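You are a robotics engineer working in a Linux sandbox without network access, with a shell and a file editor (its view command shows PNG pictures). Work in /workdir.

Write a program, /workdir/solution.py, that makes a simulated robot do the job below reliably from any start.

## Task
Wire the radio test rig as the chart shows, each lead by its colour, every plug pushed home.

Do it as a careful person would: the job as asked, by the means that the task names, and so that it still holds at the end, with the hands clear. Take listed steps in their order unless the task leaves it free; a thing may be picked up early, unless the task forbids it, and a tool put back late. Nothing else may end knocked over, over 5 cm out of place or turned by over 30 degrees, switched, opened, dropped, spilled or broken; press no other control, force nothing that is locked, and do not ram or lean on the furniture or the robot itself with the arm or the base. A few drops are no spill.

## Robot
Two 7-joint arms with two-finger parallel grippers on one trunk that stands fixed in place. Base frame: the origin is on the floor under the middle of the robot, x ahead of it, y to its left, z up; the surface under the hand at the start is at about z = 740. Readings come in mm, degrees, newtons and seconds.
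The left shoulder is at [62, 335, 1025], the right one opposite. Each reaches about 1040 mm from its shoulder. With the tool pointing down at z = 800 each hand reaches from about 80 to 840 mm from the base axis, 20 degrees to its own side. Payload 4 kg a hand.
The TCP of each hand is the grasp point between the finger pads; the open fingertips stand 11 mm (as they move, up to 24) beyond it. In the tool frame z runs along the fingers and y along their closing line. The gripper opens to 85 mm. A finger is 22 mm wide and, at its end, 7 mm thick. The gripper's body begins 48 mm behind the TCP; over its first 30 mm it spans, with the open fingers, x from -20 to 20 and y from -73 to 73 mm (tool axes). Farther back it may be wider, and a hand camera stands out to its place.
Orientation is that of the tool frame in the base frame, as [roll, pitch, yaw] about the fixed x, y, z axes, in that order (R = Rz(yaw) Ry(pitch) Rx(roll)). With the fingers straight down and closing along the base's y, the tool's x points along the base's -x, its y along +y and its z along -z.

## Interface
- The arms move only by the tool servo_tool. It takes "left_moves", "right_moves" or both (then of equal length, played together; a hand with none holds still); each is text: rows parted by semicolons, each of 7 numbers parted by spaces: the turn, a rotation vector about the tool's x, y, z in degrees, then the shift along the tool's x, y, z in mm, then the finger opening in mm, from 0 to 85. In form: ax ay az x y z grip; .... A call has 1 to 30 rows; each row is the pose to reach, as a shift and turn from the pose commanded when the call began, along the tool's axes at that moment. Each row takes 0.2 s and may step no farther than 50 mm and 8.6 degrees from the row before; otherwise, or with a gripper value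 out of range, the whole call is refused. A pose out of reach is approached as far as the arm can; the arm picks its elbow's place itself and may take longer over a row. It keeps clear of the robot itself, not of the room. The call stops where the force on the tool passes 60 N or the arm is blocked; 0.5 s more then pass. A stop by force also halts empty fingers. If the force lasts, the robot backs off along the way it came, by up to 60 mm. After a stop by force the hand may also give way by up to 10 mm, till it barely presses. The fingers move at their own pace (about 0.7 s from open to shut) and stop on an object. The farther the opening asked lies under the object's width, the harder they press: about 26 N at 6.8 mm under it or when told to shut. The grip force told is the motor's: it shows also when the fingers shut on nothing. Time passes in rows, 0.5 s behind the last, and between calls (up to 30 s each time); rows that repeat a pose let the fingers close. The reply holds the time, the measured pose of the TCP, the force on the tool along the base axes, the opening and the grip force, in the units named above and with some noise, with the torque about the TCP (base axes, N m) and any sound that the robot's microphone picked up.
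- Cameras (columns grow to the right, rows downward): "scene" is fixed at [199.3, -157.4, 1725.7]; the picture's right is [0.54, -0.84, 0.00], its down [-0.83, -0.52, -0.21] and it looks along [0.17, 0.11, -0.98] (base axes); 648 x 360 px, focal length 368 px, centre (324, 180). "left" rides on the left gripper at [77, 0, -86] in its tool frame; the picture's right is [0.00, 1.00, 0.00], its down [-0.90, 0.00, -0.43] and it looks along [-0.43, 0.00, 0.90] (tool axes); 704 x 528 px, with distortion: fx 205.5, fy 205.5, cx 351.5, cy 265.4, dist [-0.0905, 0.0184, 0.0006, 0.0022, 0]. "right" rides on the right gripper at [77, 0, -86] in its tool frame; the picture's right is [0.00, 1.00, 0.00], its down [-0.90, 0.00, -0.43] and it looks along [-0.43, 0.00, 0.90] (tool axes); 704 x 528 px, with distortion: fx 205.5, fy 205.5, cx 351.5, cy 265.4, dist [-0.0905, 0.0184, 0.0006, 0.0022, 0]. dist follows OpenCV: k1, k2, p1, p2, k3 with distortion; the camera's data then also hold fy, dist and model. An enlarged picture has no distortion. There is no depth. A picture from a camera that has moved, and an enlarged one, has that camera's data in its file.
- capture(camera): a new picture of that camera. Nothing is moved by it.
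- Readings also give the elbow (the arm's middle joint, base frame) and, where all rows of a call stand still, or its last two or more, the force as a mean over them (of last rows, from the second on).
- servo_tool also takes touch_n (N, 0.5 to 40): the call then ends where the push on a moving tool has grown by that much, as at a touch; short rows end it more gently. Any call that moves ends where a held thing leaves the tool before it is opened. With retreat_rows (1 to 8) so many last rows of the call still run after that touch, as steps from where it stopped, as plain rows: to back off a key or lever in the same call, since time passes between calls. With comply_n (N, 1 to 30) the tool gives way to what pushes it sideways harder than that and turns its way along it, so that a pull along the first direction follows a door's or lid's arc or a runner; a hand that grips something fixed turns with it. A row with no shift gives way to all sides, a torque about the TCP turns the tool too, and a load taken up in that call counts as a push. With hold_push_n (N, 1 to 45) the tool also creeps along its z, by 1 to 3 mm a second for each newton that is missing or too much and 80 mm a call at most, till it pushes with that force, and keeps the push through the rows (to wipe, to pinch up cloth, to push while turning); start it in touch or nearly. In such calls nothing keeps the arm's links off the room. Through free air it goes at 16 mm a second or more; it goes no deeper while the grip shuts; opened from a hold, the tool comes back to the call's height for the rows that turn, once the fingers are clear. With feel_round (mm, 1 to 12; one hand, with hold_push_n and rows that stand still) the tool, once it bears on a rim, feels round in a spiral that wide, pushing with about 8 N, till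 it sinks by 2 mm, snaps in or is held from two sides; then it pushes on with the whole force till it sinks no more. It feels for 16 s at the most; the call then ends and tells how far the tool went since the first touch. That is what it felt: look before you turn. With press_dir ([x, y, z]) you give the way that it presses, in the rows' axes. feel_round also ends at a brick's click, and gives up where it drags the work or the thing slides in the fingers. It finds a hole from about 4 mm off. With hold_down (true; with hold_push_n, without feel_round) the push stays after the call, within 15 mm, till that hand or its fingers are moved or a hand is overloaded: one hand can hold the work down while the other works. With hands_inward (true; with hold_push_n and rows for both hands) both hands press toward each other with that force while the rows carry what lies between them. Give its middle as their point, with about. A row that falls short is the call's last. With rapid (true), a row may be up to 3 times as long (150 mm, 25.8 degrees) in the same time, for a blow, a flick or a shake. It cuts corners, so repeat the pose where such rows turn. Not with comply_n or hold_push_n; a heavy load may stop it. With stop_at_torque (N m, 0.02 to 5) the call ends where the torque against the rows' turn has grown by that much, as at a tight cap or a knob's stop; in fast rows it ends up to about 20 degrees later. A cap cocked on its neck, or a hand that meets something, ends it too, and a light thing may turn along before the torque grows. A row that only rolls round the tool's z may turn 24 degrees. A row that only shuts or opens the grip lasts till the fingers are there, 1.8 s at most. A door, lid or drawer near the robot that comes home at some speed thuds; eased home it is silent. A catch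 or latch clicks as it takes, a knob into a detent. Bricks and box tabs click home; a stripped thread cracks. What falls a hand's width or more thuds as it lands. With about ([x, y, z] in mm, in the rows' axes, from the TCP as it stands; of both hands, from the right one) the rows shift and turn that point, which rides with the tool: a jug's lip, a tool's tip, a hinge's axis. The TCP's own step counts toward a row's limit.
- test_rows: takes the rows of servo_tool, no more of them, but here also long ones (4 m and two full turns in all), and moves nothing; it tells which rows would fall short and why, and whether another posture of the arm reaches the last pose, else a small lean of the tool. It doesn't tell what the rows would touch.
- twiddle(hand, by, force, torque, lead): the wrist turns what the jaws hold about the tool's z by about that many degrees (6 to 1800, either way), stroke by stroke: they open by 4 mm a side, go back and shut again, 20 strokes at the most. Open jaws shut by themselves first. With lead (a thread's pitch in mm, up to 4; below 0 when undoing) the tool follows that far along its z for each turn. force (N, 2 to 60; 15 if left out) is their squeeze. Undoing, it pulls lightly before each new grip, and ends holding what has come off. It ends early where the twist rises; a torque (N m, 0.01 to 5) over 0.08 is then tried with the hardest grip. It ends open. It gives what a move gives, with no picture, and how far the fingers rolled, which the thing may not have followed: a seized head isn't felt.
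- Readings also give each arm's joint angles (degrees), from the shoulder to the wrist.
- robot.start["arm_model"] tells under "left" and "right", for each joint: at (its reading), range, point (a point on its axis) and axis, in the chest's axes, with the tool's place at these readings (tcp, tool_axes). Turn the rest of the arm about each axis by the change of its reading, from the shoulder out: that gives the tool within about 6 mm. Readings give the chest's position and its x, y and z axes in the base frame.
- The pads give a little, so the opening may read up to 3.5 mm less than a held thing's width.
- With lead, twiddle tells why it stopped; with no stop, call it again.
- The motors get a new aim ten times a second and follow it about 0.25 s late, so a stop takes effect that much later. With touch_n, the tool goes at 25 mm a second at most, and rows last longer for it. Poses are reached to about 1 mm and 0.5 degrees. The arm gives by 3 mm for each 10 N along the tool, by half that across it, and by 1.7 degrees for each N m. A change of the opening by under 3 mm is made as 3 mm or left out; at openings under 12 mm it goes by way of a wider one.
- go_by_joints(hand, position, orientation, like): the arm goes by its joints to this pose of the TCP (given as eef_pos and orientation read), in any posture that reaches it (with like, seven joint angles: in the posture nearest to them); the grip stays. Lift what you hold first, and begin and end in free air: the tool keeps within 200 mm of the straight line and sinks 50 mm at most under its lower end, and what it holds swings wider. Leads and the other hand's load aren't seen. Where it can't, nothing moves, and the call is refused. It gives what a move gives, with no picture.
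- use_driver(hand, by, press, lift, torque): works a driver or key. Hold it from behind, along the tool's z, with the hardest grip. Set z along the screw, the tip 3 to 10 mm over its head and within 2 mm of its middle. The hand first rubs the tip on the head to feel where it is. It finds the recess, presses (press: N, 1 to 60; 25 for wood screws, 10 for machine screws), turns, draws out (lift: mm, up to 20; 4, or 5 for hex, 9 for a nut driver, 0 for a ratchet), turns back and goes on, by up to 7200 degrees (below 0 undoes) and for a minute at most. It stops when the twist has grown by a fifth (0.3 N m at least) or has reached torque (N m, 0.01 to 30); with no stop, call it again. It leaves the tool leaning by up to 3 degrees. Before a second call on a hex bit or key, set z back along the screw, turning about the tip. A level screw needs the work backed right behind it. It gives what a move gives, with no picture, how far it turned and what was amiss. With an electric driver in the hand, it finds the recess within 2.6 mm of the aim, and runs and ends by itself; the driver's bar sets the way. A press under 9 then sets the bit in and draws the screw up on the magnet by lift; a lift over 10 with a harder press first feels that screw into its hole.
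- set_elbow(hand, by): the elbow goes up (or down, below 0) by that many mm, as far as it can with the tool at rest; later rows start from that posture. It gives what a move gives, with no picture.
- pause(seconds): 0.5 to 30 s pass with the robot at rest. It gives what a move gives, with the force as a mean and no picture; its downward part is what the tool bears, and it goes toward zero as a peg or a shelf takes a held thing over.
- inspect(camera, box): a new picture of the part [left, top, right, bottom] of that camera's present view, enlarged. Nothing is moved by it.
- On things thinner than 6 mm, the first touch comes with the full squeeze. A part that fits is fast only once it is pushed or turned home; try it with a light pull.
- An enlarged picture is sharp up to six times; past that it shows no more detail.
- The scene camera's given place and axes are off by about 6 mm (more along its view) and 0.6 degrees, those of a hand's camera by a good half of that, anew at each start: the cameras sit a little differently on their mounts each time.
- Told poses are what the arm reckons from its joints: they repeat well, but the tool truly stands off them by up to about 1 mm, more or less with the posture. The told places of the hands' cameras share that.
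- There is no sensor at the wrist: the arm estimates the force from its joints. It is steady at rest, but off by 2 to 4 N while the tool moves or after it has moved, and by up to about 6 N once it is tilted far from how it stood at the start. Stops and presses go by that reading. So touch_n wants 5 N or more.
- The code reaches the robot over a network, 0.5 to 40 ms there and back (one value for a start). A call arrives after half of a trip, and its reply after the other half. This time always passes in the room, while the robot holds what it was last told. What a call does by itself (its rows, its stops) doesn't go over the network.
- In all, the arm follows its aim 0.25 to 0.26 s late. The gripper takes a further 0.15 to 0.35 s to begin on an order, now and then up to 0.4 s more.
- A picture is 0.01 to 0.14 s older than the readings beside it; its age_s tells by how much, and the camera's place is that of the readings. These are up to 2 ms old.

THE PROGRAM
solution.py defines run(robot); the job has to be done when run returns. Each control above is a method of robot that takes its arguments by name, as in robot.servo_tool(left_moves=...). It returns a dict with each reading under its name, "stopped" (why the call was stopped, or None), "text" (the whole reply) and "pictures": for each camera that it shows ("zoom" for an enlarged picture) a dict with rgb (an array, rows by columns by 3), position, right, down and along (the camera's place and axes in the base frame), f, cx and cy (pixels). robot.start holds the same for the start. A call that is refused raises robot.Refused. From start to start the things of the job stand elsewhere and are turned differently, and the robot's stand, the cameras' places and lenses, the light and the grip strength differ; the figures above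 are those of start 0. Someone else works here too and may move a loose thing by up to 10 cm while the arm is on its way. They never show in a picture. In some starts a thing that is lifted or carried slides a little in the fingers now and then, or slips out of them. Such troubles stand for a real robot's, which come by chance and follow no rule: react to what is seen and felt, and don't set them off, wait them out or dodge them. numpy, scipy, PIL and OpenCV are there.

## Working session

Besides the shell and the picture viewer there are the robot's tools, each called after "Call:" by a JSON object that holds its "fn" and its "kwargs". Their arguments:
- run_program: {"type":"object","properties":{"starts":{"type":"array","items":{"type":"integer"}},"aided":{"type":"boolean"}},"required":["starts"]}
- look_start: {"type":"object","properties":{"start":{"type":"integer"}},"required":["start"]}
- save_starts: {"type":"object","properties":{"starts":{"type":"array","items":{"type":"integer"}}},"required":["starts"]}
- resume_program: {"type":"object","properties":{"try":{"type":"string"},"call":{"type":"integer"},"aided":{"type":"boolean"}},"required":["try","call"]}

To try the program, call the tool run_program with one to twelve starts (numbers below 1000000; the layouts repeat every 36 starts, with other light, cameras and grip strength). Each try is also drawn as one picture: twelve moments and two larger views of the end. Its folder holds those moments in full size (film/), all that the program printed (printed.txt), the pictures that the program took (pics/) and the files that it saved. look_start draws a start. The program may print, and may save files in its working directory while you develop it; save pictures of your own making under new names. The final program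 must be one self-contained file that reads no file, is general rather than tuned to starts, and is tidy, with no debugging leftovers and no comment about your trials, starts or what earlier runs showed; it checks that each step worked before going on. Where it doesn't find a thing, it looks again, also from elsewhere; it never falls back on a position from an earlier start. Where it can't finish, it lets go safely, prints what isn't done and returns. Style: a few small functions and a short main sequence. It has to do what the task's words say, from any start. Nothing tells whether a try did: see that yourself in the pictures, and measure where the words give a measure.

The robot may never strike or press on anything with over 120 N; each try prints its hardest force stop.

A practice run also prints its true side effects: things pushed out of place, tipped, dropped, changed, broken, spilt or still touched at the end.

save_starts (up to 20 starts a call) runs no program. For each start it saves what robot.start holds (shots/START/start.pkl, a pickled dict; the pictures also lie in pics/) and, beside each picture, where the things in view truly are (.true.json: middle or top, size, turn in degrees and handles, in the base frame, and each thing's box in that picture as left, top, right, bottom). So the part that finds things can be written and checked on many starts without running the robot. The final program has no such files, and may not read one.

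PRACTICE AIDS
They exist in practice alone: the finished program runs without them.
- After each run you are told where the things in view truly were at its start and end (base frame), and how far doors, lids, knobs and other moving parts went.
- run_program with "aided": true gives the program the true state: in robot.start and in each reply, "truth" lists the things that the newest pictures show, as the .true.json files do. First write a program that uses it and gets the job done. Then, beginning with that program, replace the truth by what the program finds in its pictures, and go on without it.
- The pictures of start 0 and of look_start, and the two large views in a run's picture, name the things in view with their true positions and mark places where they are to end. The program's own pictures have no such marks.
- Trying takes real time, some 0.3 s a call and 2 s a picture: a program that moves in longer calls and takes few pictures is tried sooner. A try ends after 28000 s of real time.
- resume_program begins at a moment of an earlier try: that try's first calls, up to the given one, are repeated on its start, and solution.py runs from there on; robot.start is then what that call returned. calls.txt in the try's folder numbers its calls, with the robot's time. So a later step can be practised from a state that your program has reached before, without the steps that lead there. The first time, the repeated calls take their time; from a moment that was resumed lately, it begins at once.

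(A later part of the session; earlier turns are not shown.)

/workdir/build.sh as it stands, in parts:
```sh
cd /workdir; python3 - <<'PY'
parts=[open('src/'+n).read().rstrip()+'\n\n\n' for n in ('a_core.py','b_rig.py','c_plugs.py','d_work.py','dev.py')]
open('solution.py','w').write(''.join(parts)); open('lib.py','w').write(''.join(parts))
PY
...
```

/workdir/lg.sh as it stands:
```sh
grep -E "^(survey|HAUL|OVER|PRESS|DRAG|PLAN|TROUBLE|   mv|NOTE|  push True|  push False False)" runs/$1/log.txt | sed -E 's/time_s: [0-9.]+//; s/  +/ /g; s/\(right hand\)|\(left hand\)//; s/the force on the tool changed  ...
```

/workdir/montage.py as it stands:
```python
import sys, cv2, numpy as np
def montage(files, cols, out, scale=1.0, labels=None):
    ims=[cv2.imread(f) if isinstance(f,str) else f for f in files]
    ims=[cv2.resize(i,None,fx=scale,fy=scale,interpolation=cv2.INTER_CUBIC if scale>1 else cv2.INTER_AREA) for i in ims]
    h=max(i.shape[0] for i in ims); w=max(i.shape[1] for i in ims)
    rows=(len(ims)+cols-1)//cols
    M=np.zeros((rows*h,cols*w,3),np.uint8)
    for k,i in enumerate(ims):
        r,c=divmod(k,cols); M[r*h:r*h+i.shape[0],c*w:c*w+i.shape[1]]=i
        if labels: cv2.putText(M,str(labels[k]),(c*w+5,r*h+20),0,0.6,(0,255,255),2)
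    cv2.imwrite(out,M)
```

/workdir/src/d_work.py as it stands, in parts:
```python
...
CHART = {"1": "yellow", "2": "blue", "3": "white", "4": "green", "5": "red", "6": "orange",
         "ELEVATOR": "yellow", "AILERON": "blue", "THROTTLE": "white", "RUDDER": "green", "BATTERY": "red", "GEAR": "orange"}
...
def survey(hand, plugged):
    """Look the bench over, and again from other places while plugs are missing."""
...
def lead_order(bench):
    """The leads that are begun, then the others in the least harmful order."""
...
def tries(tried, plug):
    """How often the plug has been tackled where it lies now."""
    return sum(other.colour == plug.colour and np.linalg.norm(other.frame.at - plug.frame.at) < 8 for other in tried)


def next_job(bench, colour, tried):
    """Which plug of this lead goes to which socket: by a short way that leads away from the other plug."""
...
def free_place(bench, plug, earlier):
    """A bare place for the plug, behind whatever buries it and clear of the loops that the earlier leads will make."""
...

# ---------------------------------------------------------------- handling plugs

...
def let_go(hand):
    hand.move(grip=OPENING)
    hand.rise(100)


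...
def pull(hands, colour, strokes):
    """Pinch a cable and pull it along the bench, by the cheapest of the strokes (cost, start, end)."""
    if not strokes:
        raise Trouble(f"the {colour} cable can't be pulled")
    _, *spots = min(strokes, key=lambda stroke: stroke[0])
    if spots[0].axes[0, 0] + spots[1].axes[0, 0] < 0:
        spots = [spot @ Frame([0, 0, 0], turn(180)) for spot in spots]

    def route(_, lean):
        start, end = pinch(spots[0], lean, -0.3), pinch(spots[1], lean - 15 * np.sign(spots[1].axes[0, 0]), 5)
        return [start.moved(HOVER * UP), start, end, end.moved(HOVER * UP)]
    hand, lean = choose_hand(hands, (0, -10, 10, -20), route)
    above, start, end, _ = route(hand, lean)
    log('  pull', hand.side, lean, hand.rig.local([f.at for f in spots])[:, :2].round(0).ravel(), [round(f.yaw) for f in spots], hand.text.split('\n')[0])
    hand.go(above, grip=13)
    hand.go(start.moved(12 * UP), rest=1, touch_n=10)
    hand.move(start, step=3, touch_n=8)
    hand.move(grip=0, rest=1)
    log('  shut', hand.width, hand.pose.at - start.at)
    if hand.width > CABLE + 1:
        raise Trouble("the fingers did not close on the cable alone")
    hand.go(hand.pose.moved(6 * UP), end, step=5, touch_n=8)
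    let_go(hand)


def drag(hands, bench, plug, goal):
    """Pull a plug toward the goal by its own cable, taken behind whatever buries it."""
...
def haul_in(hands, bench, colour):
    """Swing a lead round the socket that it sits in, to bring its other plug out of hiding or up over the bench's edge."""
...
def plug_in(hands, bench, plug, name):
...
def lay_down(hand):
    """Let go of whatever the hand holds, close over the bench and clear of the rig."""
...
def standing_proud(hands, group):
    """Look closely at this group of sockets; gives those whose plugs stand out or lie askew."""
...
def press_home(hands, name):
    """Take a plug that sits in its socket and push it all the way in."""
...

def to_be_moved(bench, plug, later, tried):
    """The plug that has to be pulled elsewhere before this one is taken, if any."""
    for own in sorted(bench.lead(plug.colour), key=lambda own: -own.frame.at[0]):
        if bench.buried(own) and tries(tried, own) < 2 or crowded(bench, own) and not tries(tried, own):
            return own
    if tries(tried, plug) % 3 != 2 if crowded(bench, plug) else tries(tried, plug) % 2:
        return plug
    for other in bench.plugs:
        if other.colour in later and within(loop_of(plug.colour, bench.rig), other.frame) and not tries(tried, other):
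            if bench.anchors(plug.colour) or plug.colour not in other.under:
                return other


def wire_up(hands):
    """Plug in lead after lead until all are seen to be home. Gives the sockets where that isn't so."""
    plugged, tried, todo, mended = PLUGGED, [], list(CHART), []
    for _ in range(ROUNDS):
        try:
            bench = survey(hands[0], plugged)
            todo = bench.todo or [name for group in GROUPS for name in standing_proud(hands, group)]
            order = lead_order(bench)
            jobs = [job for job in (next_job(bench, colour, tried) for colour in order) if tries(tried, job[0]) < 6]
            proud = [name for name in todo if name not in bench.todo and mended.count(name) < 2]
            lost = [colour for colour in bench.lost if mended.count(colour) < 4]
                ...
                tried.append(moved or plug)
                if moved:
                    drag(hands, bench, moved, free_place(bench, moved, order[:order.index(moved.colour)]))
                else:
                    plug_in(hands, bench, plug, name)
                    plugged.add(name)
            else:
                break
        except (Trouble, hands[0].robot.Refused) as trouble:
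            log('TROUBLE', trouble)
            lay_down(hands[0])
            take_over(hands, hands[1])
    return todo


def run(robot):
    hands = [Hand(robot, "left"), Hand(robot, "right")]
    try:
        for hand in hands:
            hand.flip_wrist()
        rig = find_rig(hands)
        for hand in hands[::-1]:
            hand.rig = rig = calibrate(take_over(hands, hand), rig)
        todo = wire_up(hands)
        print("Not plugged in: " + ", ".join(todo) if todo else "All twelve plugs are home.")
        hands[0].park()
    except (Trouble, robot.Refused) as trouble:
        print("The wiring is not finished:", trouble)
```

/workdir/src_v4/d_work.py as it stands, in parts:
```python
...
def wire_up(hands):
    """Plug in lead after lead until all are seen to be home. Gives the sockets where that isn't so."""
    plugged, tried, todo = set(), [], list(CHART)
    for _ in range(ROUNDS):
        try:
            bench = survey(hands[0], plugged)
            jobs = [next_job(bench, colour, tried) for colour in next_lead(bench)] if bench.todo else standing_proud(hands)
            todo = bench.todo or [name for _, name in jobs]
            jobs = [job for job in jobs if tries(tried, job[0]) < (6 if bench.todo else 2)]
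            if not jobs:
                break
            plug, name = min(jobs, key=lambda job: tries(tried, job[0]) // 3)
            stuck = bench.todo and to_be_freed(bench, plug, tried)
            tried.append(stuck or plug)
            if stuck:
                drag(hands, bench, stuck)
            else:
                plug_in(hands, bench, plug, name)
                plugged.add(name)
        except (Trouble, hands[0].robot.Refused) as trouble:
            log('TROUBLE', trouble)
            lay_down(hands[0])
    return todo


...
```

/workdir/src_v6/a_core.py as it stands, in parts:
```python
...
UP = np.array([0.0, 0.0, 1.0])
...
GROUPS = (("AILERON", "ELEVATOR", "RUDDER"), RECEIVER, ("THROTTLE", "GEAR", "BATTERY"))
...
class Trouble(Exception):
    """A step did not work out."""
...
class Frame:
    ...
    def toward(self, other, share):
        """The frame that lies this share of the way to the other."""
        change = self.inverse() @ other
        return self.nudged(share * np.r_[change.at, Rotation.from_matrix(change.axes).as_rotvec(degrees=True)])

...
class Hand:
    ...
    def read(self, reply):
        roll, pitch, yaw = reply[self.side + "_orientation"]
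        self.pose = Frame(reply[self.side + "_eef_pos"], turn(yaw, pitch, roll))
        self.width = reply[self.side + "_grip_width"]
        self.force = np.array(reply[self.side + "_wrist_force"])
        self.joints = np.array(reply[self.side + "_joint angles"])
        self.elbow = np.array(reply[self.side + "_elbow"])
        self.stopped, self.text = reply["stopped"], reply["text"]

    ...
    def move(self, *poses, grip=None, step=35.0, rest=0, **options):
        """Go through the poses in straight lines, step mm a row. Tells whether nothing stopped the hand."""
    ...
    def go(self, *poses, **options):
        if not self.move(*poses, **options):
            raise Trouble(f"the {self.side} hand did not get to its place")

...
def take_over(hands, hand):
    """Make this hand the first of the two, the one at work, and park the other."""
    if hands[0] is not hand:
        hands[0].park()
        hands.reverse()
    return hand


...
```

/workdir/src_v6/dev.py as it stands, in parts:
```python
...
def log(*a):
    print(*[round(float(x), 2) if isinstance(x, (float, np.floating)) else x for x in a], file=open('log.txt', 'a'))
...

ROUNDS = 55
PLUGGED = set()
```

View /workdir/v/a.png

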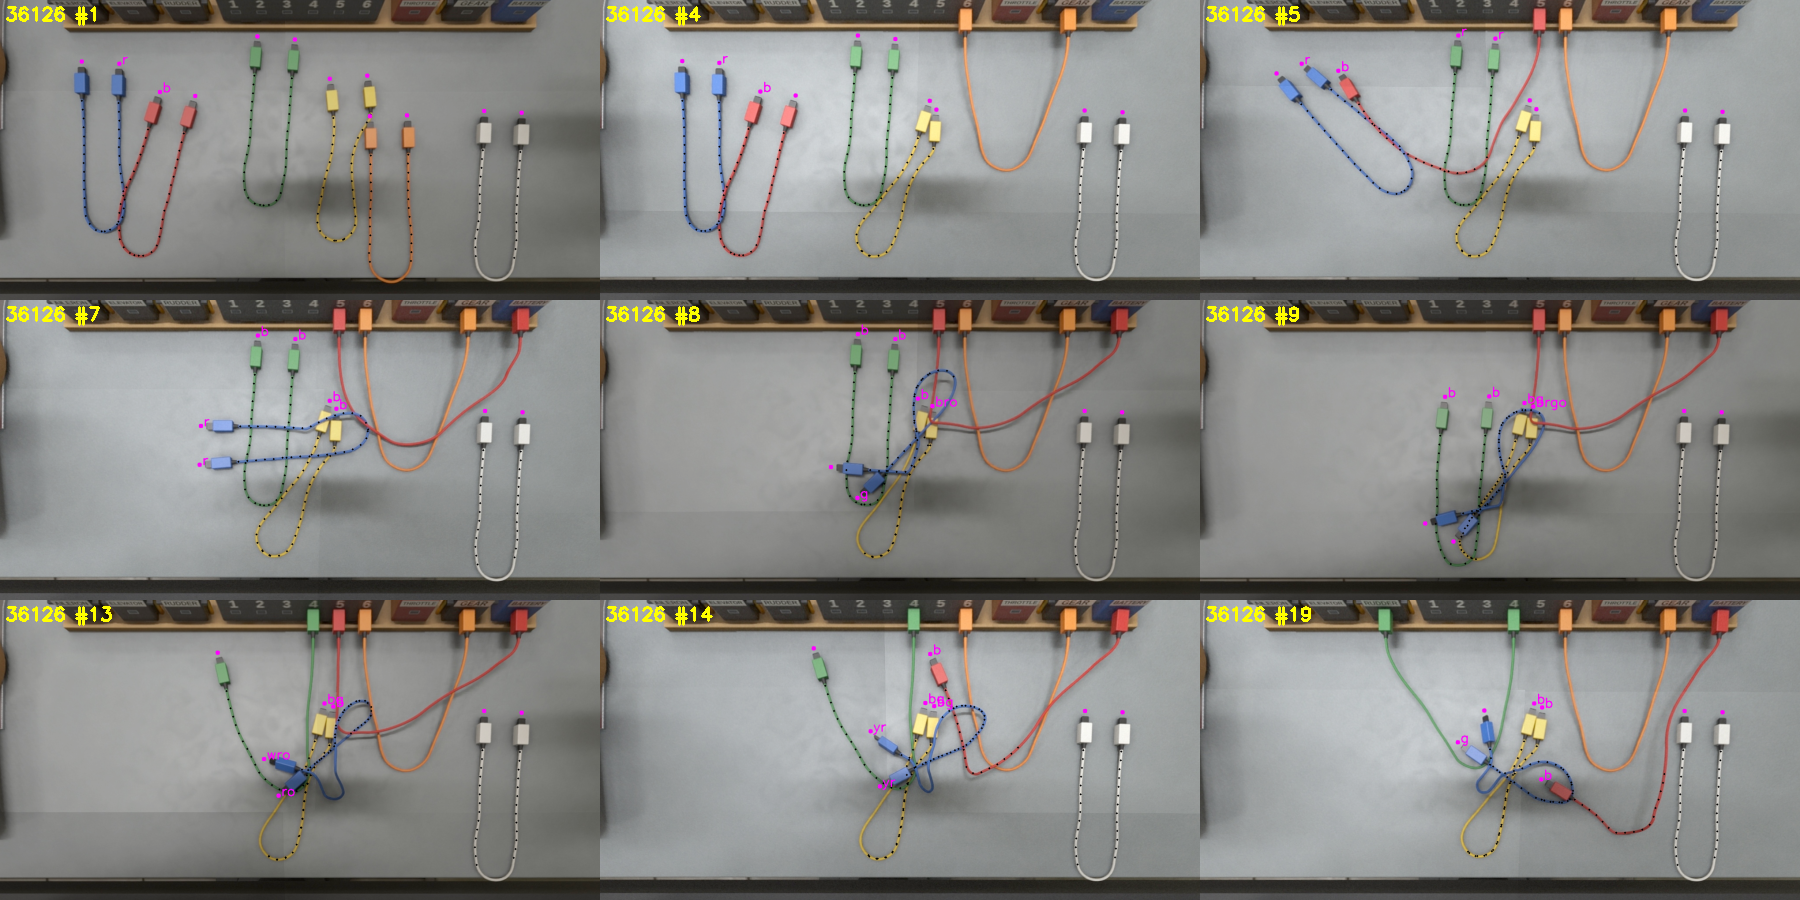

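```bash
cd /workdir && python3 - <<'PY'
s=open('src/d_work.py').read()
s=s.replace('''    hand.go(hand.pose.moved(6 * UP), end, step=5, touch_n=8)
    let_go(hand)
''','''    if not hand.move(hand.pose.moved(6 * UP), end, step=5, touch_n=10):
        hand.move(hand.pose.toward(start.moved(6 * UP), 0.3), step=5)       # a taut cable would cling to a finger
        raise Trouble(f"the {colour} cable is caught")
    let_go(hand)
''')
a=s.index('def to_be_moved'); b=s.index('def wire_up'); tbm=s[a:b]
s=s[:a]+'''# ---------------------------------------------------------------- the job

ROUNDS = 70


def mend(hands, bench, todo, mended):
    """Press home a plug that stands out, or haul in one that is out of sight. Tells whether there was one."""
    proud = [name for name in todo if name not in bench.todo and mended[name] < 2]
    lost = [colour for colour in bench.lost if mended[colour] < 4]
    mended.update((proud + lost)[:1])
    if proud:
        press_home(hands, proud[0])
    elif lost:
        haul_in(hands, bench, lost[0])
    return bool(proud or lost)


def advance(hands, bench, plugged, tried):
    """Plug in the next plug, or first pull one out of the way. Tells whether there was one."""
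    order = lead_order(bench)
    jobs = [job for job in (next_job(bench, colour, tried) for colour in order) if tries(tried, job[0]) < 6]
    if not jobs:
        return False
    plug, name = min(jobs, key=lambda job: tries(tried, job[0]) // 3)
    order = order[order.index(plug.colour):]
    moved = to_be_moved(bench, plug, order[1:], tried)
    tried.append(moved or plug)
    if moved:
        drag(hands, bench, moved, free_place(bench, moved, order[:order.index(moved.colour)]))
    else:
        plug_in(hands, bench, plug, name)
        plugged.add(name)
    return True


def wire_up(hands):
    """Look and act in turns until all plugs are seen to be home. Gives the sockets where that isn't so."""
    plugged, tried, mended, todo = PLUGGED, [], Counter(), list(CHART)
    for _ in range(ROUNDS):
        try:
            bench = survey(hands[0], plugged)
            todo = bench.todo or [name for group in GROUPS for name in standing_proud(hands, group)]
            if not (mend(hands, bench, todo, mended) or advance(hands, bench, plugged, tried)):
                break
        except (Trouble, hands[0].robot.Refused) as trouble:
            log('TROUBLE', trouble)
            lay_down(hands[0])
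            take_over(hands, hands[1])
    return todo


'''+s[s.index('def run(robot)'):]
s=s.replace('''# ---------------------------------------------------------------- handling plugs''',tbm+'''# ---------------------------------------------------------------- handling plugs''')
open('src/d_work.py','w').write(s)
d=open('src/dev.py').read().replace('ROUNDS = 55\n','')
open('src/dev.py','w').write(d)
PY
cat > final.py <<'EOF'
import re
t=''.join(open('src/'+n).read().strip('\n')+'\n\n\n' for n in ('a_core.py','b_rig.py','c_plugs.py','d_work.py'))
t=''.join(l for l in t.splitlines(True) if not re.match(r'\s*(if [^:]*: )?log\w*\(',l))
t=t.replace('= PLUGGED,','= set(),').replace('except (Trouble, hands[0].robot.Refused) as trouble:','except (Trouble, hands[0].robot.Refused):')
t=t.replace('        self.elbow = np.array(reply[self.side + "_elbow"])\n','').replace('        self.force = np.array(reply[self.side + "_wrist_force"])\n','')
t=re.sub(r'\n{4,}','\n\n\n',t).rstrip()+'\n'
open('solution.py','w').write(t)
EOF
python3 final.py && python3 -m pyflakes solution.py; python3 -c "import solution"; wc solution.py; grep -n -E "log|PLUGGED|\.force|\.elbow" solution.py; awk 'length>130' solution.py | wc -l; cp solution.py tidy_v7.py; sh build.sh; python3 -c "
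print([36*k+l for k,l in zip(range(1100,1112),[0,6,11,18,20,22,24,30,21,33,4,28])])"
```

```text
 1011  6250 50675 solution.py
440:    light = cv2.GaussianBlur(np.log(view.rgb[top:bottom, left:right] + np.float32(12)), (0, 0), sigma)
4
[39600, 39642, 39683, 39726, 39764, 39802, 39840, 39882, 39909, 39957, 39964, 40024]
python3.13: No module named pyflakes
```

Call:
{"fn": "run_program", "kwargs": {"starts": [39600,39642,39683,39726,39764,39802,39840,39882,39909,39957,39964,40024]}}

```text
start 39600: the program ran to its end; ended at 683 s after 510 calls; force stops 0; side effects: none; picture: runs/033_start39600/film.png
truly, at the start (base frame, mm): yellow lead middle [389.0, -154.0, 742.0]; yellow plug middle [479.0, -112.0, 744.0], turned -77.0 degrees; yellow plug middle [489.0, -153.0, 744.0], turned -77.0 degrees; blue lead middle [341.0, 141.0, 742.0]; blue plug middle [440.0, 156.0, 744.0], turned -94.0 degrees; blue plug middle [438.0, 114.0, 744.0], turned -94.0 degrees; white lead middle [328.0, -333.0, 742.0]; white plug middle [424.0, -304.0, 744.0], turned -85.0 degrees; white plug middle [428.0, -346.0, 744.0], turned -85.0 degrees; green lead middle [331.0, -77.0, 742.0]; green plug middle [425.0, -51.0, 744.0], turned -80.0 degrees; green plug middle [432.0, -92.0, 744.0], turned -80.0 degrees; red lead middle [261.0, -80.0, 742.0]; red plug middle [360.0, -64.0, 744.0], turned -93.0 degrees; red plug middle [358.0, -106.0, 744.0], turned -93.0 degrees; orange lead middle [319.0, -182.0, 743.0]
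truly, at the end (base frame, mm): yellow lead middle [428.0, 26.0, 752.0]; yellow plug middle [508.0, -32.0, 767.0], turned -90.0 degrees; yellow plug middle [508.0, 75.0, 767.0], turned -90.0 degrees; blue lead middle [437.0, 36.0, 757.0]; blue plug middle [508.0, -59.0, 767.0], turned -90.0 degrees; blue plug middle [508.0, 130.0, 767.0], turned -90.0 degrees; white lead middle [427.0, -153.0, 752.0]; white plug middle [508.0, -220.0, 767.0], turned -90.0 degrees; white plug middle [508.0, -86.0, 767.0], turned -90.0 degrees; green lead middle [429.0, -46.0, 755.0]; green plug middle [508.0, -113.0, 767.0], turned -90.0 degrees; green plug middle [508.0, 20.0, 767.0], turned -90.0 degrees; red lead middle [440.0, -235.0, 758.0]; red plug middle [508.0, -330.0, 767.0], turned -90.0 degrees; red plug middle [508.0, -140.0, 767.0], turned -90.0 degrees; orange lead middle [419.0, -208.0, 754.0]
All twelve plugs are home.

start 39642: the program ran to its end; ended at 502 s after 359 calls; force stops 0; side effects: none; picture: runs/033_start39642/film.png
truly, at the start (base frame, mm): yellow lead middle [402.0, -134.0, 742.0]; yellow plug middle [501.0, -127.0, 744.0], turned -98.0 degrees; yellow plug middle [496.0, -169.0, 744.0], turned -98.0 degrees; blue lead middle [323.0, 140.0, 742.0]; blue plug middle [423.0, 135.0, 744.0], turned -105.0 degrees; blue plug middle [412.0, 94.0, 744.0], turned -105.0 degrees; white lead middle [416.0, -379.0, 742.0]; white plug middle [492.0, -312.0, 744.0], turned -61.0 degrees; white plug middle [512.0, -349.0, 744.0], turned -61.0 degrees; green lead middle [423.0, -24.0, 742.0]; green plug middle [523.0, -28.0, 744.0], turned -104.0 degrees; green plug middle [513.0, -69.0, 744.0], turned -104.0 degrees; red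 lead middle [414.0, 70.0, 743.0]; red plug middle [512.0, 67.0, 744.0], turned -103.0 degrees; red plug middle [503.0, 26.0, 744.0], turned -103.0 degrees; orange lead middle [403.0, -244.0, 742.0]
truly, at the end (base frame, mm): yellow lead middle [474.0, 20.0, 754.0]; yellow plug middle [558.0, -32.0, 767.0], turned -90.0 degrees; yellow plug middle [558.0, 75.0, 767.0], turned -90.0 degrees; blue lead middle [473.0, 36.0, 755.0]; blue plug middle [558.0, 130.0, 767.0], turned -90.0 degrees; blue plug middle [558.0, -59.0, 767.0], turned -90.0 degrees; white lead middle [477.0, -153.0, 755.0]; white plug middle [558.0, -220.0, 767.0], turned -90.0 degrees; white plug middle [558.0, -86.0, 767.0], turned -90.0 degrees; green lead middle [466.0, -46.0, 751.0]; green plug middle [558.0, 20.0, 767.0], turned -90.0 degrees; green plug middle [558.0, -113.0, 767.0], turned -90.0 degrees; red lead middle [485.0, -234.0, 764.0]; red plug middle [558.0, -330.0, 767.0], turned -90.0 degrees; red plug middle [558.0, -140.0, 767.0], turned -90.0 degrees; orange lead middle [464.0, -222.0, 752.0]
All twelve plugs are home.

start 39683: the program ran to its end; ended at 689 s after 495 calls; force stops 0; side effects: none; picture: runs/033_start39683/film.png
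truly, at the start (base frame, mm): yellow lead middle [254.0, -99.0, 742.0]; yellow plug middle [349.0, -66.0, 744.0], turned -83.0 degrees; yellow plug middle [354.0, -108.0, 745.0], turned -83.0 degrees; blue lead middle [241.0, 139.0, 742.0]; blue plug middle [338.0, 163.0, 744.0], turned -88.0 degrees; blue plug middle [339.0, 121.0, 744.0], turned -88.0 degrees; white lead middle [234.0, -226.0, 742.0]; white plug middle [334.0, -226.0, 744.0], turned -102.0 degrees; white plug middle [326.0, -267.0, 744.0], turned -102.0 degrees; green lead middle [329.0, 12.0, 742.0]; green plug middle [429.0, 20.0, 744.0], turned -97.0 degrees; green plug middle [424.0, -22.0, 744.0], turned -97.0 degrees; red lead middle [309.0, 117.0, 742.0]; red plug middle [409.0, 111.0, 744.0], turned -106.0 degrees; red plug middle [398.0, 70.0, 744.0], turned -106.0 degrees; orange lead middle [303.0, -140.0, 742.0]
truly, at the end (base frame, mm): yellow lead middle [422.0, 19.0, 765.0]; yellow plug middle [458.0, 18.0, 767.0], turned -90.0 degrees; yellow plug middle [458.0, 125.0, 767.0], turned -90.0 degrees; blue lead middle [375.0, 77.0, 754.0]; blue plug middle [458.0, 180.0, 767.0], turned -90.0 degrees; blue plug middle [458.0, -9.0, 767.0], turned -90.0 degrees; white lead middle [377.0, -103.0, 754.0]; white plug middle [458.0, -170.0, 767.0], turned -90.0 degrees; white plug middle [458.0, -36.0, 767.0], turned -90.0 degrees; green lead middle [366.0, 3.0, 751.0]; green plug middle [458.0, 70.0, 767.0], turned -90.0 degrees; green plug middle [458.0, -63.0, 767.0], turned -91.0 degrees; red lead middle [389.0, -183.0, 759.0]; red plug middle [458.0, -280.0, 767.0], turned -90.0 degrees; red plug middle [458.0, -90.0, 767.0], turned -90.0 degrees; orange lead middle [424.0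, -118.0, 763.0]
All twelve plugs are home.

start 39726: the program ran to its end; ended at 688 s after 503 calls; force stops 0; side effects: none; picture: runs/033_start39726/film.png
truly, at the start (base frame, mm): yellow lead middle [290.0, -97.0, 742.0]; yellow plug middle [383.0, -86.0, 744.0], turned -85.0 degrees; yellow plug middle [387.0, -127.0, 744.0], turned -85.0 degrees; blue lead middle [303.0, 172.0, 743.0]; blue plug middle [402.0, 194.0, 744.0], turned -89.0 degrees; blue plug middle [400.0, 153.0, 744.0], turned -91.0 degrees; white lead middle [248.0, -273.0, 742.0]; white plug middle [347.0, -256.0, 744.0], turned -92.0 degrees; white plug middle [345.0, -298.0, 744.0], turned -92.0 degrees; green lead middle [331.0, -13.0, 742.0]; green plug middle [431.0, -1.0, 744.0], turned -95.0 degrees; green plug middle [427.0, -43.0, 744.0], turned -95.0 degrees; red lead middle [273.0, 120.0, 742.0]; red plug middle [369.0, 113.0, 744.0], turned -107.0 degrees; red plug middle [365.0, 73.0, 744.0], turned -107.0 degrees; orange lead middle [244.0, -152.0, 742.0]
truly, at the end (base frame, mm): yellow lead middle [377.0, 75.0, 755.0]; yellow plug middle [458.0, 18.0, 767.0], turned -90.0 degrees; yellow plug middle [458.0, 125.0, 767.0], turned -90.0 degrees; blue lead middle [407.0, 48.0, 761.0]; blue plug middle [458.0, 180.0, 767.0], turned -90.0 degrees; blue plug middle [458.0, -9.0, 767.0], turned -90.0 degrees; white lead middle [376.0, -102.0, 759.0]; white plug middle [458.0, -170.0, 767.0], turned -90.0 degrees; white plug middle [458.0, -36.0, 767.0], turned -90.0 degrees; green lead middle [367.0, 3.0, 750.0]; green plug middle [458.0, 70.0, 767.0], turned -90.0 degrees; green plug middle [458.0, -63.0, 767.0], turned -90.0 degrees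; red lead middle [414.0, -149.0, 766.0]; red plug middle [458.0, -280.0, 767.0], turned -90.0 degrees; red plug middle [458.0, -90.0, 767.0], turned -90.0 degrees; orange lead middle [364.0, -172.0, 753.0]
All twelve plugs are home.

start 39764: the program ran to its end; ended at 630 s after 452 calls; force stops 0; side effects: none; picture: runs/033_start39764/film.png
truly, at the start (base frame, mm): yellow lead middle [446.0, -186.0, 742.0]; yellow plug middle [528.0, -129.0, 744.0], turned -68.0 degrees; yellow plug middle [544.0, -168.0, 744.0], turned -68.0 degrees; blue lead middle [462.0, 155.0, 742.0]; blue plug middle [561.0, 172.0, 744.0], turned -93.0 degrees; blue plug middle [559.0, 130.0, 744.0], turned -93.0 degrees; white lead middle [427.0, -346.0, 742.0]; white plug middle [522.0, -315.0, 744.0], turned -84.0 degrees; white plug middle [527.0, -356.0, 744.0], turned -84.0 degrees; green lead middle [493.0, -82.0, 742.0]; green plug middle [593.0, -91.0, 744.0], turned -107.0 degrees; green plug middle [580.0, -131.0, 744.0], turned -107.0 degrees; red lead middle [474.0, 5.0, 742.0]; red plug middle [556.0, 62.0, 744.0], turned -67.0 degrees; red plug middle [572.0, 23.0, 744.0], turned -67.0 degrees; orange lead middle [484.0, -300.0, 742.0]
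truly, at the end (base frame, mm): yellow lead middle [523.0, 21.0, 758.0]; yellow plug middle [608.0, -33.0, 767.0], turned -90.0 degrees; yellow plug middle [608.0, 75.0, 767.0], turned -90.0 degrees; blue lead middle [538.0, 35.0, 756.0]; blue plug middle [608.0, -60.0, 767.0], turned -90.0 degrees; blue plug middle [608.0, 130.0, 767.0], turned -90.0 degrees; white lead middle [527.0, -154.0, 755.0]; white plug middle [608.0, -220.0, 767.0], turned -90.0 degrees; white plug middle [608.0, -86.0, 767.0], turned -90.0 degrees; green lead middle [516.0, -45.0, 751.0]; green plug middle [608.0, 20.0, 767.0], turned -89.0 degrees; green plug middle [608.0, -113.0, 767.0], turned -90.0 degrees; red lead middle [538.0, -235.0, 758.0]; red plug middle [608.0, -330.0, 767.0], turned -90.0 degrees; red plug middle [608.0, -140.0, 767.0], turned -90.0 degrees; orange lead middle [530.0, -213.0, 753.0]
All twelve plugs are home.

start 39802: the program ran to its end; ended at 621 s after 425 calls; force stops 0; side effects: none; picture: runs/033_start39802/film.png
truly, at the start (base frame, mm): yellow lead middle [354.0, -131.0, 742.0]; yellow plug middle [430.0, -65.0, 744.0], turned -61.0 degrees; yellow plug middle [450.0, -102.0, 744.0], turned -61.0 degrees; blue lead middle [339.0, 197.0, 742.0]; blue plug middle [440.0, 196.0, 744.0], turned -103.0 degrees; blue plug middle [430.0, 155.0, 744.0], turned -103.0 degrees; white lead middle [242.0, -221.0, 741.0]; white plug middle [334.0, -184.0, 745.0], turned -80.0 degrees; white plug middle [342.0, -225.0, 744.0], turned -80.0 degrees; green lead middle [334.0, -33.0, 742.0]; green plug middle [421.0, 17.0, 744.0], turned -72.0 degrees; green plug middle [434.0, -23.0, 744.0], turned -72.0 degrees; red lead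 middle [414.0, 41.0, 742.0]; red plug middle [481.0, 10.0, 744.0], turned -89.0 degrees; red plug middle [481.0, -32.0, 744.0], turned -89.0 degrees; orange lead middle [317.0, -180.0, 760.0]
truly, at the end (base frame, mm): yellow lead middle [423.0, 70.0, 755.0]; yellow plug middle [508.0, 17.0, 767.0], turned -90.0 degrees; yellow plug middle [508.0, 125.0, 767.0], turned -90.0 degrees; blue lead middle [423.0, 86.0, 753.0]; blue plug middle [508.0, 180.0, 767.0], turned -90.0 degrees; blue plug middle [508.0, -10.0, 767.0], turned -91.0 degrees; white lead middle [426.0, -103.0, 762.0]; white plug middle [508.0, -170.0, 767.0], turned -90.0 degrees; white plug middle [508.0, -36.0, 767.0], turned -90.0 degrees; green lead middle [417.0, 7.0, 752.0]; green plug middle [508.0, 70.0, 767.0], turned -90.0 degrees; green plug middle [508.0, -64.0, 767.0], turned -90.0 degrees; red lead middle [446.0, -185.0, 767.0]; red plug middle [508.0, -280.0, 767.0], turned -90.0 degrees; red plug middle [508.0, -91.0, 767.0], turned -90.0 degrees; orange lead middle [426.0, -186.0, 763.0]
All twelve plugs are home.

start 39840: the program ran to its end; ended at 722 s after 565 calls; force stops 0; side effects: none; picture: runs/033_start39840/film.png
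truly, at the start (base frame, mm): yellow lead middle [475.0, -135.0, 742.0]; yellow plug middle [554.0, -75.0, 744.0], turned -65.0 degrees; yellow plug middle [572.0, -113.0, 744.0], turned -65.0 degrees; blue lead middle [424.0, 141.0, 742.0]; blue plug middle [490.0, 199.0, 744.0], turned -73.0 degrees; blue plug middle [532.0, 166.0, 744.0], turned -65.0 degrees; white lead middle [416.0, -292.0, 742.0]; white plug middle [511.0, -263.0, 744.0], turned -85.0 degrees; white plug middle [515.0, -305.0, 744.0], turned -85.0 degrees; green lead middle [469.0, 36.0, 742.0]; green plug middle [570.0, 20.0, 744.0], turned -118.0 degrees; green plug middle [550.0, -17.0, 744.0], turned -118.0 degrees; red lead middle [434.0, 101.0, 743.0]; red plug middle [532.0, 85.0, 744.0], turned -110.0 degrees; red plug middle [519.0, 47.0, 744.0], turned -111.0 degrees; orange lead middle [363.0, -58.0, 742.0]
truly, at the end (base frame, mm): yellow lead middle [524.0, 70.0, 754.0]; yellow plug middle [608.0, 18.0, 767.0], turned -90.0 degrees; yellow plug middle [608.0, 125.0, 767.0], turned -90.0 degrees; blue lead middle [567.0, 115.0, 763.0]; blue plug middle [608.0, 180.0, 767.0], turned 90.0 degrees; blue plug middle [608.0, -9.0, 767.0], turned 90.0 degrees; white lead middle [527.0, -103.0, 754.0]; white plug middle [608.0, -170.0, 767.0], turned -90.0 degrees; white plug middle [608.0, -36.0, 767.0], turned -90.0 degrees; green lead middle [517.0, -2.0, 751.0]; green plug middle [608.0, 70.0, 767.0], turned -90.0 degrees; green plug middle [608.0, -64.0, 767.0], turned -89.0 degrees; red lead middle [535.0, -185.0, 762.0]; red plug middle [608.0, -280.0, 767.0], turned -90.0 degrees; red plug middle [608.0, -90.0, 767.0], turned -90.0 degrees; orange lead middle [527.0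, -174.0, 751.0]
All twelve plugs are home.

start 39882: the program ran to its end; ended at 549 s after 398 calls; force stops 0; side effects: none; picture: runs/033_start39882/film.png
truly, at the start (base frame, mm): yellow lead middle [337.0, -130.0, 742.0]; yellow plug middle [424.0, -81.0, 744.0], turned -73.0 degrees; yellow plug middle [437.0, -121.0, 744.0], turned -73.0 degrees; blue lead middle [280.0, 147.0, 742.0]; blue plug middle [378.0, 171.0, 744.0], turned -88.0 degrees; blue plug middle [379.0, 129.0, 744.0], turned -88.0 degrees; white lead middle [252.0, -221.0, 742.0]; white plug middle [351.0, -235.0, 744.0], turned -110.0 degrees; white plug middle [337.0, -274.0, 744.0], turned -110.0 degrees; green lead middle [317.0, -45.0, 742.0]; green plug middle [404.0, 6.0, 744.0], turned -71.0 degrees; green plug middle [417.0, -34.0, 744.0], turned -71.0 degrees; red lead middle [253.0, 25.0, 742.0]; red plug middle [351.0, 42.0, 744.0], turned -92.0 degrees; red plug middle [350.0, 0.0, 744.0], turned -92.0 degrees; orange lead middle [240.0, -77.0, 743.0]
truly, at the end (base frame, mm): yellow lead middle [374.0, 72.0, 756.0]; yellow plug middle [458.0, 18.0, 767.0], turned -90.0 degrees; yellow plug middle [458.0, 125.0, 767.0], turned -90.0 degrees; blue lead middle [373.0, 86.0, 753.0]; blue plug middle [458.0, 180.0, 767.0], turned -90.0 degrees; blue plug middle [458.0, -9.0, 767.0], turned -90.0 degrees; white lead middle [377.0, -103.0, 755.0]; white plug middle [458.0, -170.0, 767.0], turned -90.0 degrees; white plug middle [458.0, -36.0, 767.0], turned -90.0 degrees; green lead middle [366.0, 3.0, 751.0]; green plug middle [458.0, 70.0, 767.0], turned -90.0 degrees; green plug middle [458.0, -63.0, 767.0], turned -90.0 degrees; red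 lead middle [386.0, -185.0, 759.0]; red plug middle [458.0, -280.0, 767.0], turned -90.0 degrees; red plug middle [458.0, -90.0, 767.0], turned -90.0 degrees; orange lead middle [375.0, -172.0, 751.0]
All twelve plugs are home.

start 39909: the program ran to its end; ended at 710 s after 507 calls; force stops 0; side effects: none; picture: runs/033_start39909/film.png
truly, at the start (base frame, mm): yellow lead middle [385.0, -82.0, 742.0]; yellow plug middle [486.0, -77.0, 744.0], turned -103.0 degrees; yellow plug middle [477.0, -118.0, 744.0], turned -103.0 degrees; blue lead middle [382.0, 182.0, 742.0]; blue plug middle [477.0, 215.0, 744.0], turned -83.0 degrees; blue plug middle [482.0, 174.0, 744.0], turned -83.0 degrees; white lead middle [242.0, -167.0, 741.0]; white plug middle [337.0, -136.0, 744.0], turned -84.0 degrees; white plug middle [341.0, -177.0, 745.0], turned -84.0 degrees; green lead middle [392.0, -21.0, 742.0]; green plug middle [489.0, 4.0, 744.0], turned -88.0 degrees; green plug middle [490.0, -38.0, 744.0], turned -88.0 degrees; red lead middle [321.0, 112.0, 742.0]; red plug middle [415.0, 77.0, 744.0], turned -123.0 degrees; red plug middle [392.0, 41.0, 744.0], turned -123.0 degrees; orange lead middle [333.0, -159.0, 742.0]
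truly, at the end (base frame, mm): yellow lead middle [424.0, 72.0, 754.0]; yellow plug middle [508.0, 18.0, 767.0], turned -90.0 degrees; yellow plug middle [508.0, 125.0, 767.0], turned -90.0 degrees; blue lead middle [434.0, 87.0, 759.0]; blue plug middle [508.0, -10.0, 767.0], turned -90.0 degrees; blue plug middle [508.0, 180.0, 767.0], turned -90.0 degrees; white lead middle [427.0, -103.0, 754.0]; white plug middle [508.0, -170.0, 767.0], turned -90.0 degrees; white plug middle [508.0, -36.0, 767.0], turned -90.0 degrees; green lead middle [416.0, 2.0, 751.0]; green plug middle [508.0, 70.0, 767.0], turned -90.0 degrees; green plug middle [508.0, -63.0, 767.0], turned -90.0 degrees; red lead middle [458.0, -193.0, 764.0]; red plug middle [508.0, -90.0, 767.0], turned -90.0 degrees; red plug middle [508.0, -280.0, 768.0], turned -90.0 degrees; orange lead middle [437.0, -205.0, 754.0]
All twelve plugs are home.

start 39957: the program ran to its end; ended at 602 s after 448 calls; force stops 0; side effects: none; picture: runs/033_start39957/film.png
truly, at the start (base frame, mm): yellow lead middle [327.0, -47.0, 742.0]; yellow plug middle [415.0, -90.0, 745.0], turned -126.0 degrees; yellow plug middle [396.0, -119.0, 744.0], turned -126.0 degrees; blue lead middle [322.0, 156.0, 742.0]; blue plug middle [408.0, 207.0, 744.0], turned -72.0 degrees; blue plug middle [422.0, 167.0, 744.0], turned -72.0 degrees; white lead middle [261.0, -224.0, 742.0]; white plug middle [355.0, -187.0, 744.0], turned -80.0 degrees; white plug middle [360.0, -229.0, 745.0], turned -80.0 degrees; green lead middle [389.0, -35.0, 742.0]; green plug middle [490.0, -42.0, 744.0], turned -106.0 degrees; green plug middle [477.0, -81.0, 744.0], turned -107.0 degrees; red lead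 middle [293.0, 32.0, 742.0]; red plug middle [394.0, 42.0, 744.0], turned -93.0 degrees; red plug middle [388.0, 6.0, 744.0], turned -95.0 degrees; orange lead middle [338.0, -224.0, 742.0]
truly, at the end (base frame, mm): yellow lead middle [421.0, 70.0, 754.0]; yellow plug middle [508.0, 18.0, 767.0], turned -90.0 degrees; yellow plug middle [508.0, 125.0, 767.0], turned -90.0 degrees; blue lead middle [437.0, 85.0, 754.0]; blue plug middle [508.0, -9.0, 767.0], turned -90.0 degrees; blue plug middle [508.0, 180.0, 767.0], turned -90.0 degrees; white lead middle [428.0, -103.0, 753.0]; white plug middle [508.0, -170.0, 767.0], turned -90.0 degrees; white plug middle [508.0, -36.0, 767.0], turned -90.0 degrees; green lead middle [427.0, 2.0, 757.0]; green plug middle [508.0, 70.0, 767.0], turned 90.0 degrees; green plug middle [508.0, -63.0, 767.0], turned 90.0 degrees; red lead middle [437.0, -185.0, 759.0]; red plug middle [508.0, -280.0, 767.0], turned -90.0 degrees; red plug middle [508.0, -90.0, 767.0], turned -90.0 degrees; orange lead middle [414.0, -171.0, 753.0]
All twelve plugs are home.

start 39964: the program ran to its end; ended at 586 s after 436 calls; force stops 0; side effects: none; picture: runs/033_start39964/film.png
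truly, at the start (base frame, mm): yellow lead middle [442.0, -95.0, 742.0]; yellow plug middle [543.0, -80.0, 744.0], turned -93.0 degrees; yellow plug middle [537.0, -122.0, 744.0], turned -93.0 degrees; blue lead middle [346.0, 91.0, 743.0]; blue plug middle [412.0, 167.0, 744.0], turned -52.0 degrees; blue plug middle [431.0, 140.0, 745.0], turned -53.0 degrees; white lead middle [410.0, -261.0, 742.0]; white plug middle [507.0, -237.0, 744.0], turned -88.0 degrees; white plug middle [509.0, -279.0, 744.0], turned -88.0 degrees; green lead middle [382.0, -27.0, 742.0]; green plug middle [471.0, 19.0, 744.0], turned -74.0 degrees; green plug middle [482.0, -21.0, 744.0], turned -74.0 degrees; red lead middle [424.0, 75.0, 742.0]; red plug middle [523.0, 91.0, 744.0], turned -93.0 degrees; red plug middle [521.0, 49.0, 744.0], turned -94.0 degrees; orange lead middle [360.0, -130.0, 743.0]
truly, at the end (base frame, mm): yellow lead middle [474.0, 70.0, 755.0]; yellow plug middle [558.0, 18.0, 767.0], turned -90.0 degrees; yellow plug middle [558.0, 125.0, 767.0], turned -90.0 degrees; blue lead middle [473.0, 86.0, 753.0]; blue plug middle [558.0, 180.0, 767.0], turned -90.0 degrees; blue plug middle [558.0, -9.0, 767.0], turned -90.0 degrees; white lead middle [477.0, -103.0, 754.0]; white plug middle [558.0, -170.0, 767.0], turned -90.0 degrees; white plug middle [558.0, -36.0, 767.0], turned -90.0 degrees; green lead middle [466.0, 4.0, 751.0]; green plug middle [558.0, 70.0, 767.0], turned -89.0 degrees; green plug middle [558.0, -63.0, 767.0], turned -91.0 degrees; red lead middle [488.0, -184.0, 760.0]; red plug middle [558.0, -280.0, 767.0], turned -90.0 degrees; red plug middle [558.0, -90.0, 767.0], turned -90.0 degrees; orange lead middle [475.0, -170.0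, 751.0]
All twelve plugs are home.

start 40024: the program ran to its end; ended at 736 s after 562 calls; force stops 0; side effects: none; picture: runs/033_start40024/film.png
truly, at the start (base frame, mm): yellow lead middle [301.0, -171.0, 742.0]; yellow plug middle [400.0, -157.0, 744.0], turned -94.0 degrees; yellow plug middle [397.0, -199.0, 744.0], turned -94.0 degrees; blue lead middle [309.0, 99.0, 742.0]; blue plug middle [408.0, 112.0, 744.0], turned -95.0 degrees; blue plug middle [405.0, 70.0, 744.0], turned -95.0 degrees; white lead middle [337.0, -410.0, 742.0]; white plug middle [433.0, -384.0, 744.0], turned -87.0 degrees; white plug middle [436.0, -425.0, 744.0], turned -87.0 degrees; green lead middle [275.0, -111.0, 743.0]; green plug middle [371.0, -81.0, 744.0], turned -85.0 degrees; green plug middle [374.0, -123.0, 744.0], turned -84.0 degrees; red lead middle [331.0, -86.0, 742.0]; red plug middle [426.0, -53.0, 744.0], turned -83.0 degrees; red plug middle [431.0, -95.0, 744.0], turned -83.0 degrees; orange lead middle [321.0, -283.0, 742.0]
truly, at the end (base frame, mm): yellow lead middle [373.0, -28.0, 758.0]; yellow plug middle [458.0, -82.0, 767.0], turned -90.0 degrees; yellow plug middle [458.0, 25.0, 767.0], turned -90.0 degrees; blue lead middle [387.0, -14.0, 756.0]; blue plug middle [458.0, -109.0, 767.0], turned -92.0 degrees; blue plug middle [458.0, 80.0, 767.0], turned -89.0 degrees; white lead middle [377.0, -203.0, 755.0]; white plug middle [458.0, -270.0, 767.0], turned -90.0 degrees; white plug middle [458.0, -136.0, 767.0], turned -91.0 degrees; green lead middle [365.0, -96.0, 752.0]; green plug middle [455.0, -30.0, 767.0], turned -89.0 degrees; green plug middle [458.0, -163.0, 767.0], turned -90.0 degrees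; red lead middle [386.0, -286.0, 760.0]; red plug middle [458.0, -380.0, 767.0], turned -90.0 degrees; red plug middle [458.0, -190.0, 767.0], turned -89.0 degrees; orange lead middle [364.0, -270.0, 752.0]
Not plugged in: RUDDER
```

```bash
cd /workdir; sh lg.sh 033_start40024 90; awk '/^PLAN green RUDDER/{p=1} /^survey/{p=0} p' runs/033_start40024/log.txt | grep -v -E "seen" | cut -c1-210; grep -E "final|PRESS|pressed" runs/033_start40024/log.txt | cut -c1-120 | grep -v -E "'1'|THROTTLE"; python3 - <<'PY'
import cv2,glob
from montage import montage
fs=sorted(glob.glob('runs/033_start40024/pics/*.png')); print(len(fs))
sel=[fs[i] for i in (-3,-10)]
ims=[cv2.imread(f) for f in sel]
montage(ims,2,'v/a.png',800/ims[0].shape[1],labels=[f[-18:] for f in sel])
PY
```

```text
#1 DRAG y0 [-58 -8] #2 g>4 r2 #3 DRAG r147 [-29 55] #4 DRAG g0 [-94 80] #5 DRAG g0 [-112 82] #6 DRAG g0 [-103 90] #7 DRAG r0 [-130 84] #8 DRAG r0 [-119 42] mv short 9 F [ 2 -0 2] w 13.3 4 : touch [] mv short 13 F [ 1 0 -0] w 0.0 12 : touch [] !!red cable is caught #9 g>RUD r-4 push False False [-3.53 0.95 -1.95] mv short 15 F [-0 0 1] w 12.1 2 : it sank and bears again, or is held from two ['the righ push True True [0.69 0.72 0.34] #10 b>AIL r8 #11 b>2 r8 #12 o>6 r2 #13 o>GEA r2 #14 DRAG r0 [-169 91] #15 y>1 r2 #16 y>ELE r8 #17 w>THR r2 #18 w>3 r2 #19 DRAG r154 [-123 46] mv short 29 F [4 1 0] w 1.6 11 : touch [] !!red cable is caught #20 DRAG r169 [-144 44] mv short 48 F [4 1 1] w 1.6 7 : touch w [] !!red cable is caught #21 DRAG r170 [-144 45] mv short 37 F [4 1 2] w 2.0 7 : touch w [] !!red cable is caught #22 r>5 r2 #23 r>BAT r2 #24 PRESS RUDDER right 8 mv short 4 F [-2 -1 3] w 17.2 8 : touch [] !!right hand did not get to its place #25 PRESS RUDDER right 8 #26 PRESS 4 right 8 #27 PRESS 4 right 8 #28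 
PLAN green RUDDER right -4 time_s: 226.5
  close 1.0 free 0.55 [-6.6 -1.1 -1.3] [-2.3  2.  -0.5] flat 0.46 [-6.8 -0.7  0. ] [0.  0.  0.1] edge 0.41
  grip 12.1 [-0.6  0.2  0.3] [-0.04 -0.44  0.06]
  held 0.44 [ 1.   1.3 -0. ] [0.  0.3 0. ] w 12.1
  carried [0.5 0.2 0.6] arch 74
  held 0.53 [ 0.1 -0.   0. ] [ 0.  -0.1  0. ] w 12.1
  socket 0.92 [-0.    0.34  0.79] [-0.2 -0.4 -0.6]
  push False False [-3.53  0.95 -1.95] [-3.8  0.7 -1.6]
  held 0.53 [-0.4  0.1  0.8] [ 0. -4.  0.] w 12.1
  socket 0.93 [-0.    0.33  0.49] [ 0.8 -0.3 -1.2]
   mv right 269.1 [438. -31. 788.] short 15 F [-0.  0.  1.] w 12.1 2 (right hand): it sank and bears again, or is held from two ['the right tool went since the first touch: [11.8, 0.4, 1.0]'] [ 62.  67.  66.  7
  push True True [0.69 0.72 0.34] [-0.2  0.   1.2]
  final {'AILERON': 0.22, 'ELEVATOR': 0.39, 'RUDDER': -1.44}
PRESS RUDDER right 8
  final {'AILERON': 0.11, 'ELEVATOR': 0.23, 'RUDDER': -3.09}
PRESS RUDDER right 8
  pressed 12.1 [ 0.93 -0.05  0.19] [-14.   -5.6   6.6] False
  final {'AILERON': 0.33, 'ELEVATOR': 0.33, 'RUDDER': -2.43}
PRESS 4 right 8
  pressed 12.1 [ 0.76 -1.05 -0.31] [-15.2  -5.1   5.3] False
  final {'AILERON': 0.18, 'ELEVATOR': 0.28, 'RUDDER': -2.4}
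PRESS 4 right 8
  pressed 12.1 [ 2.86 -0.75  0.49] [-12.2  -4.7   5.9] False
  final {'AILERON': 0.21, 'ELEVATOR': 0.46, 'RUDDER': -2.5}
192
```

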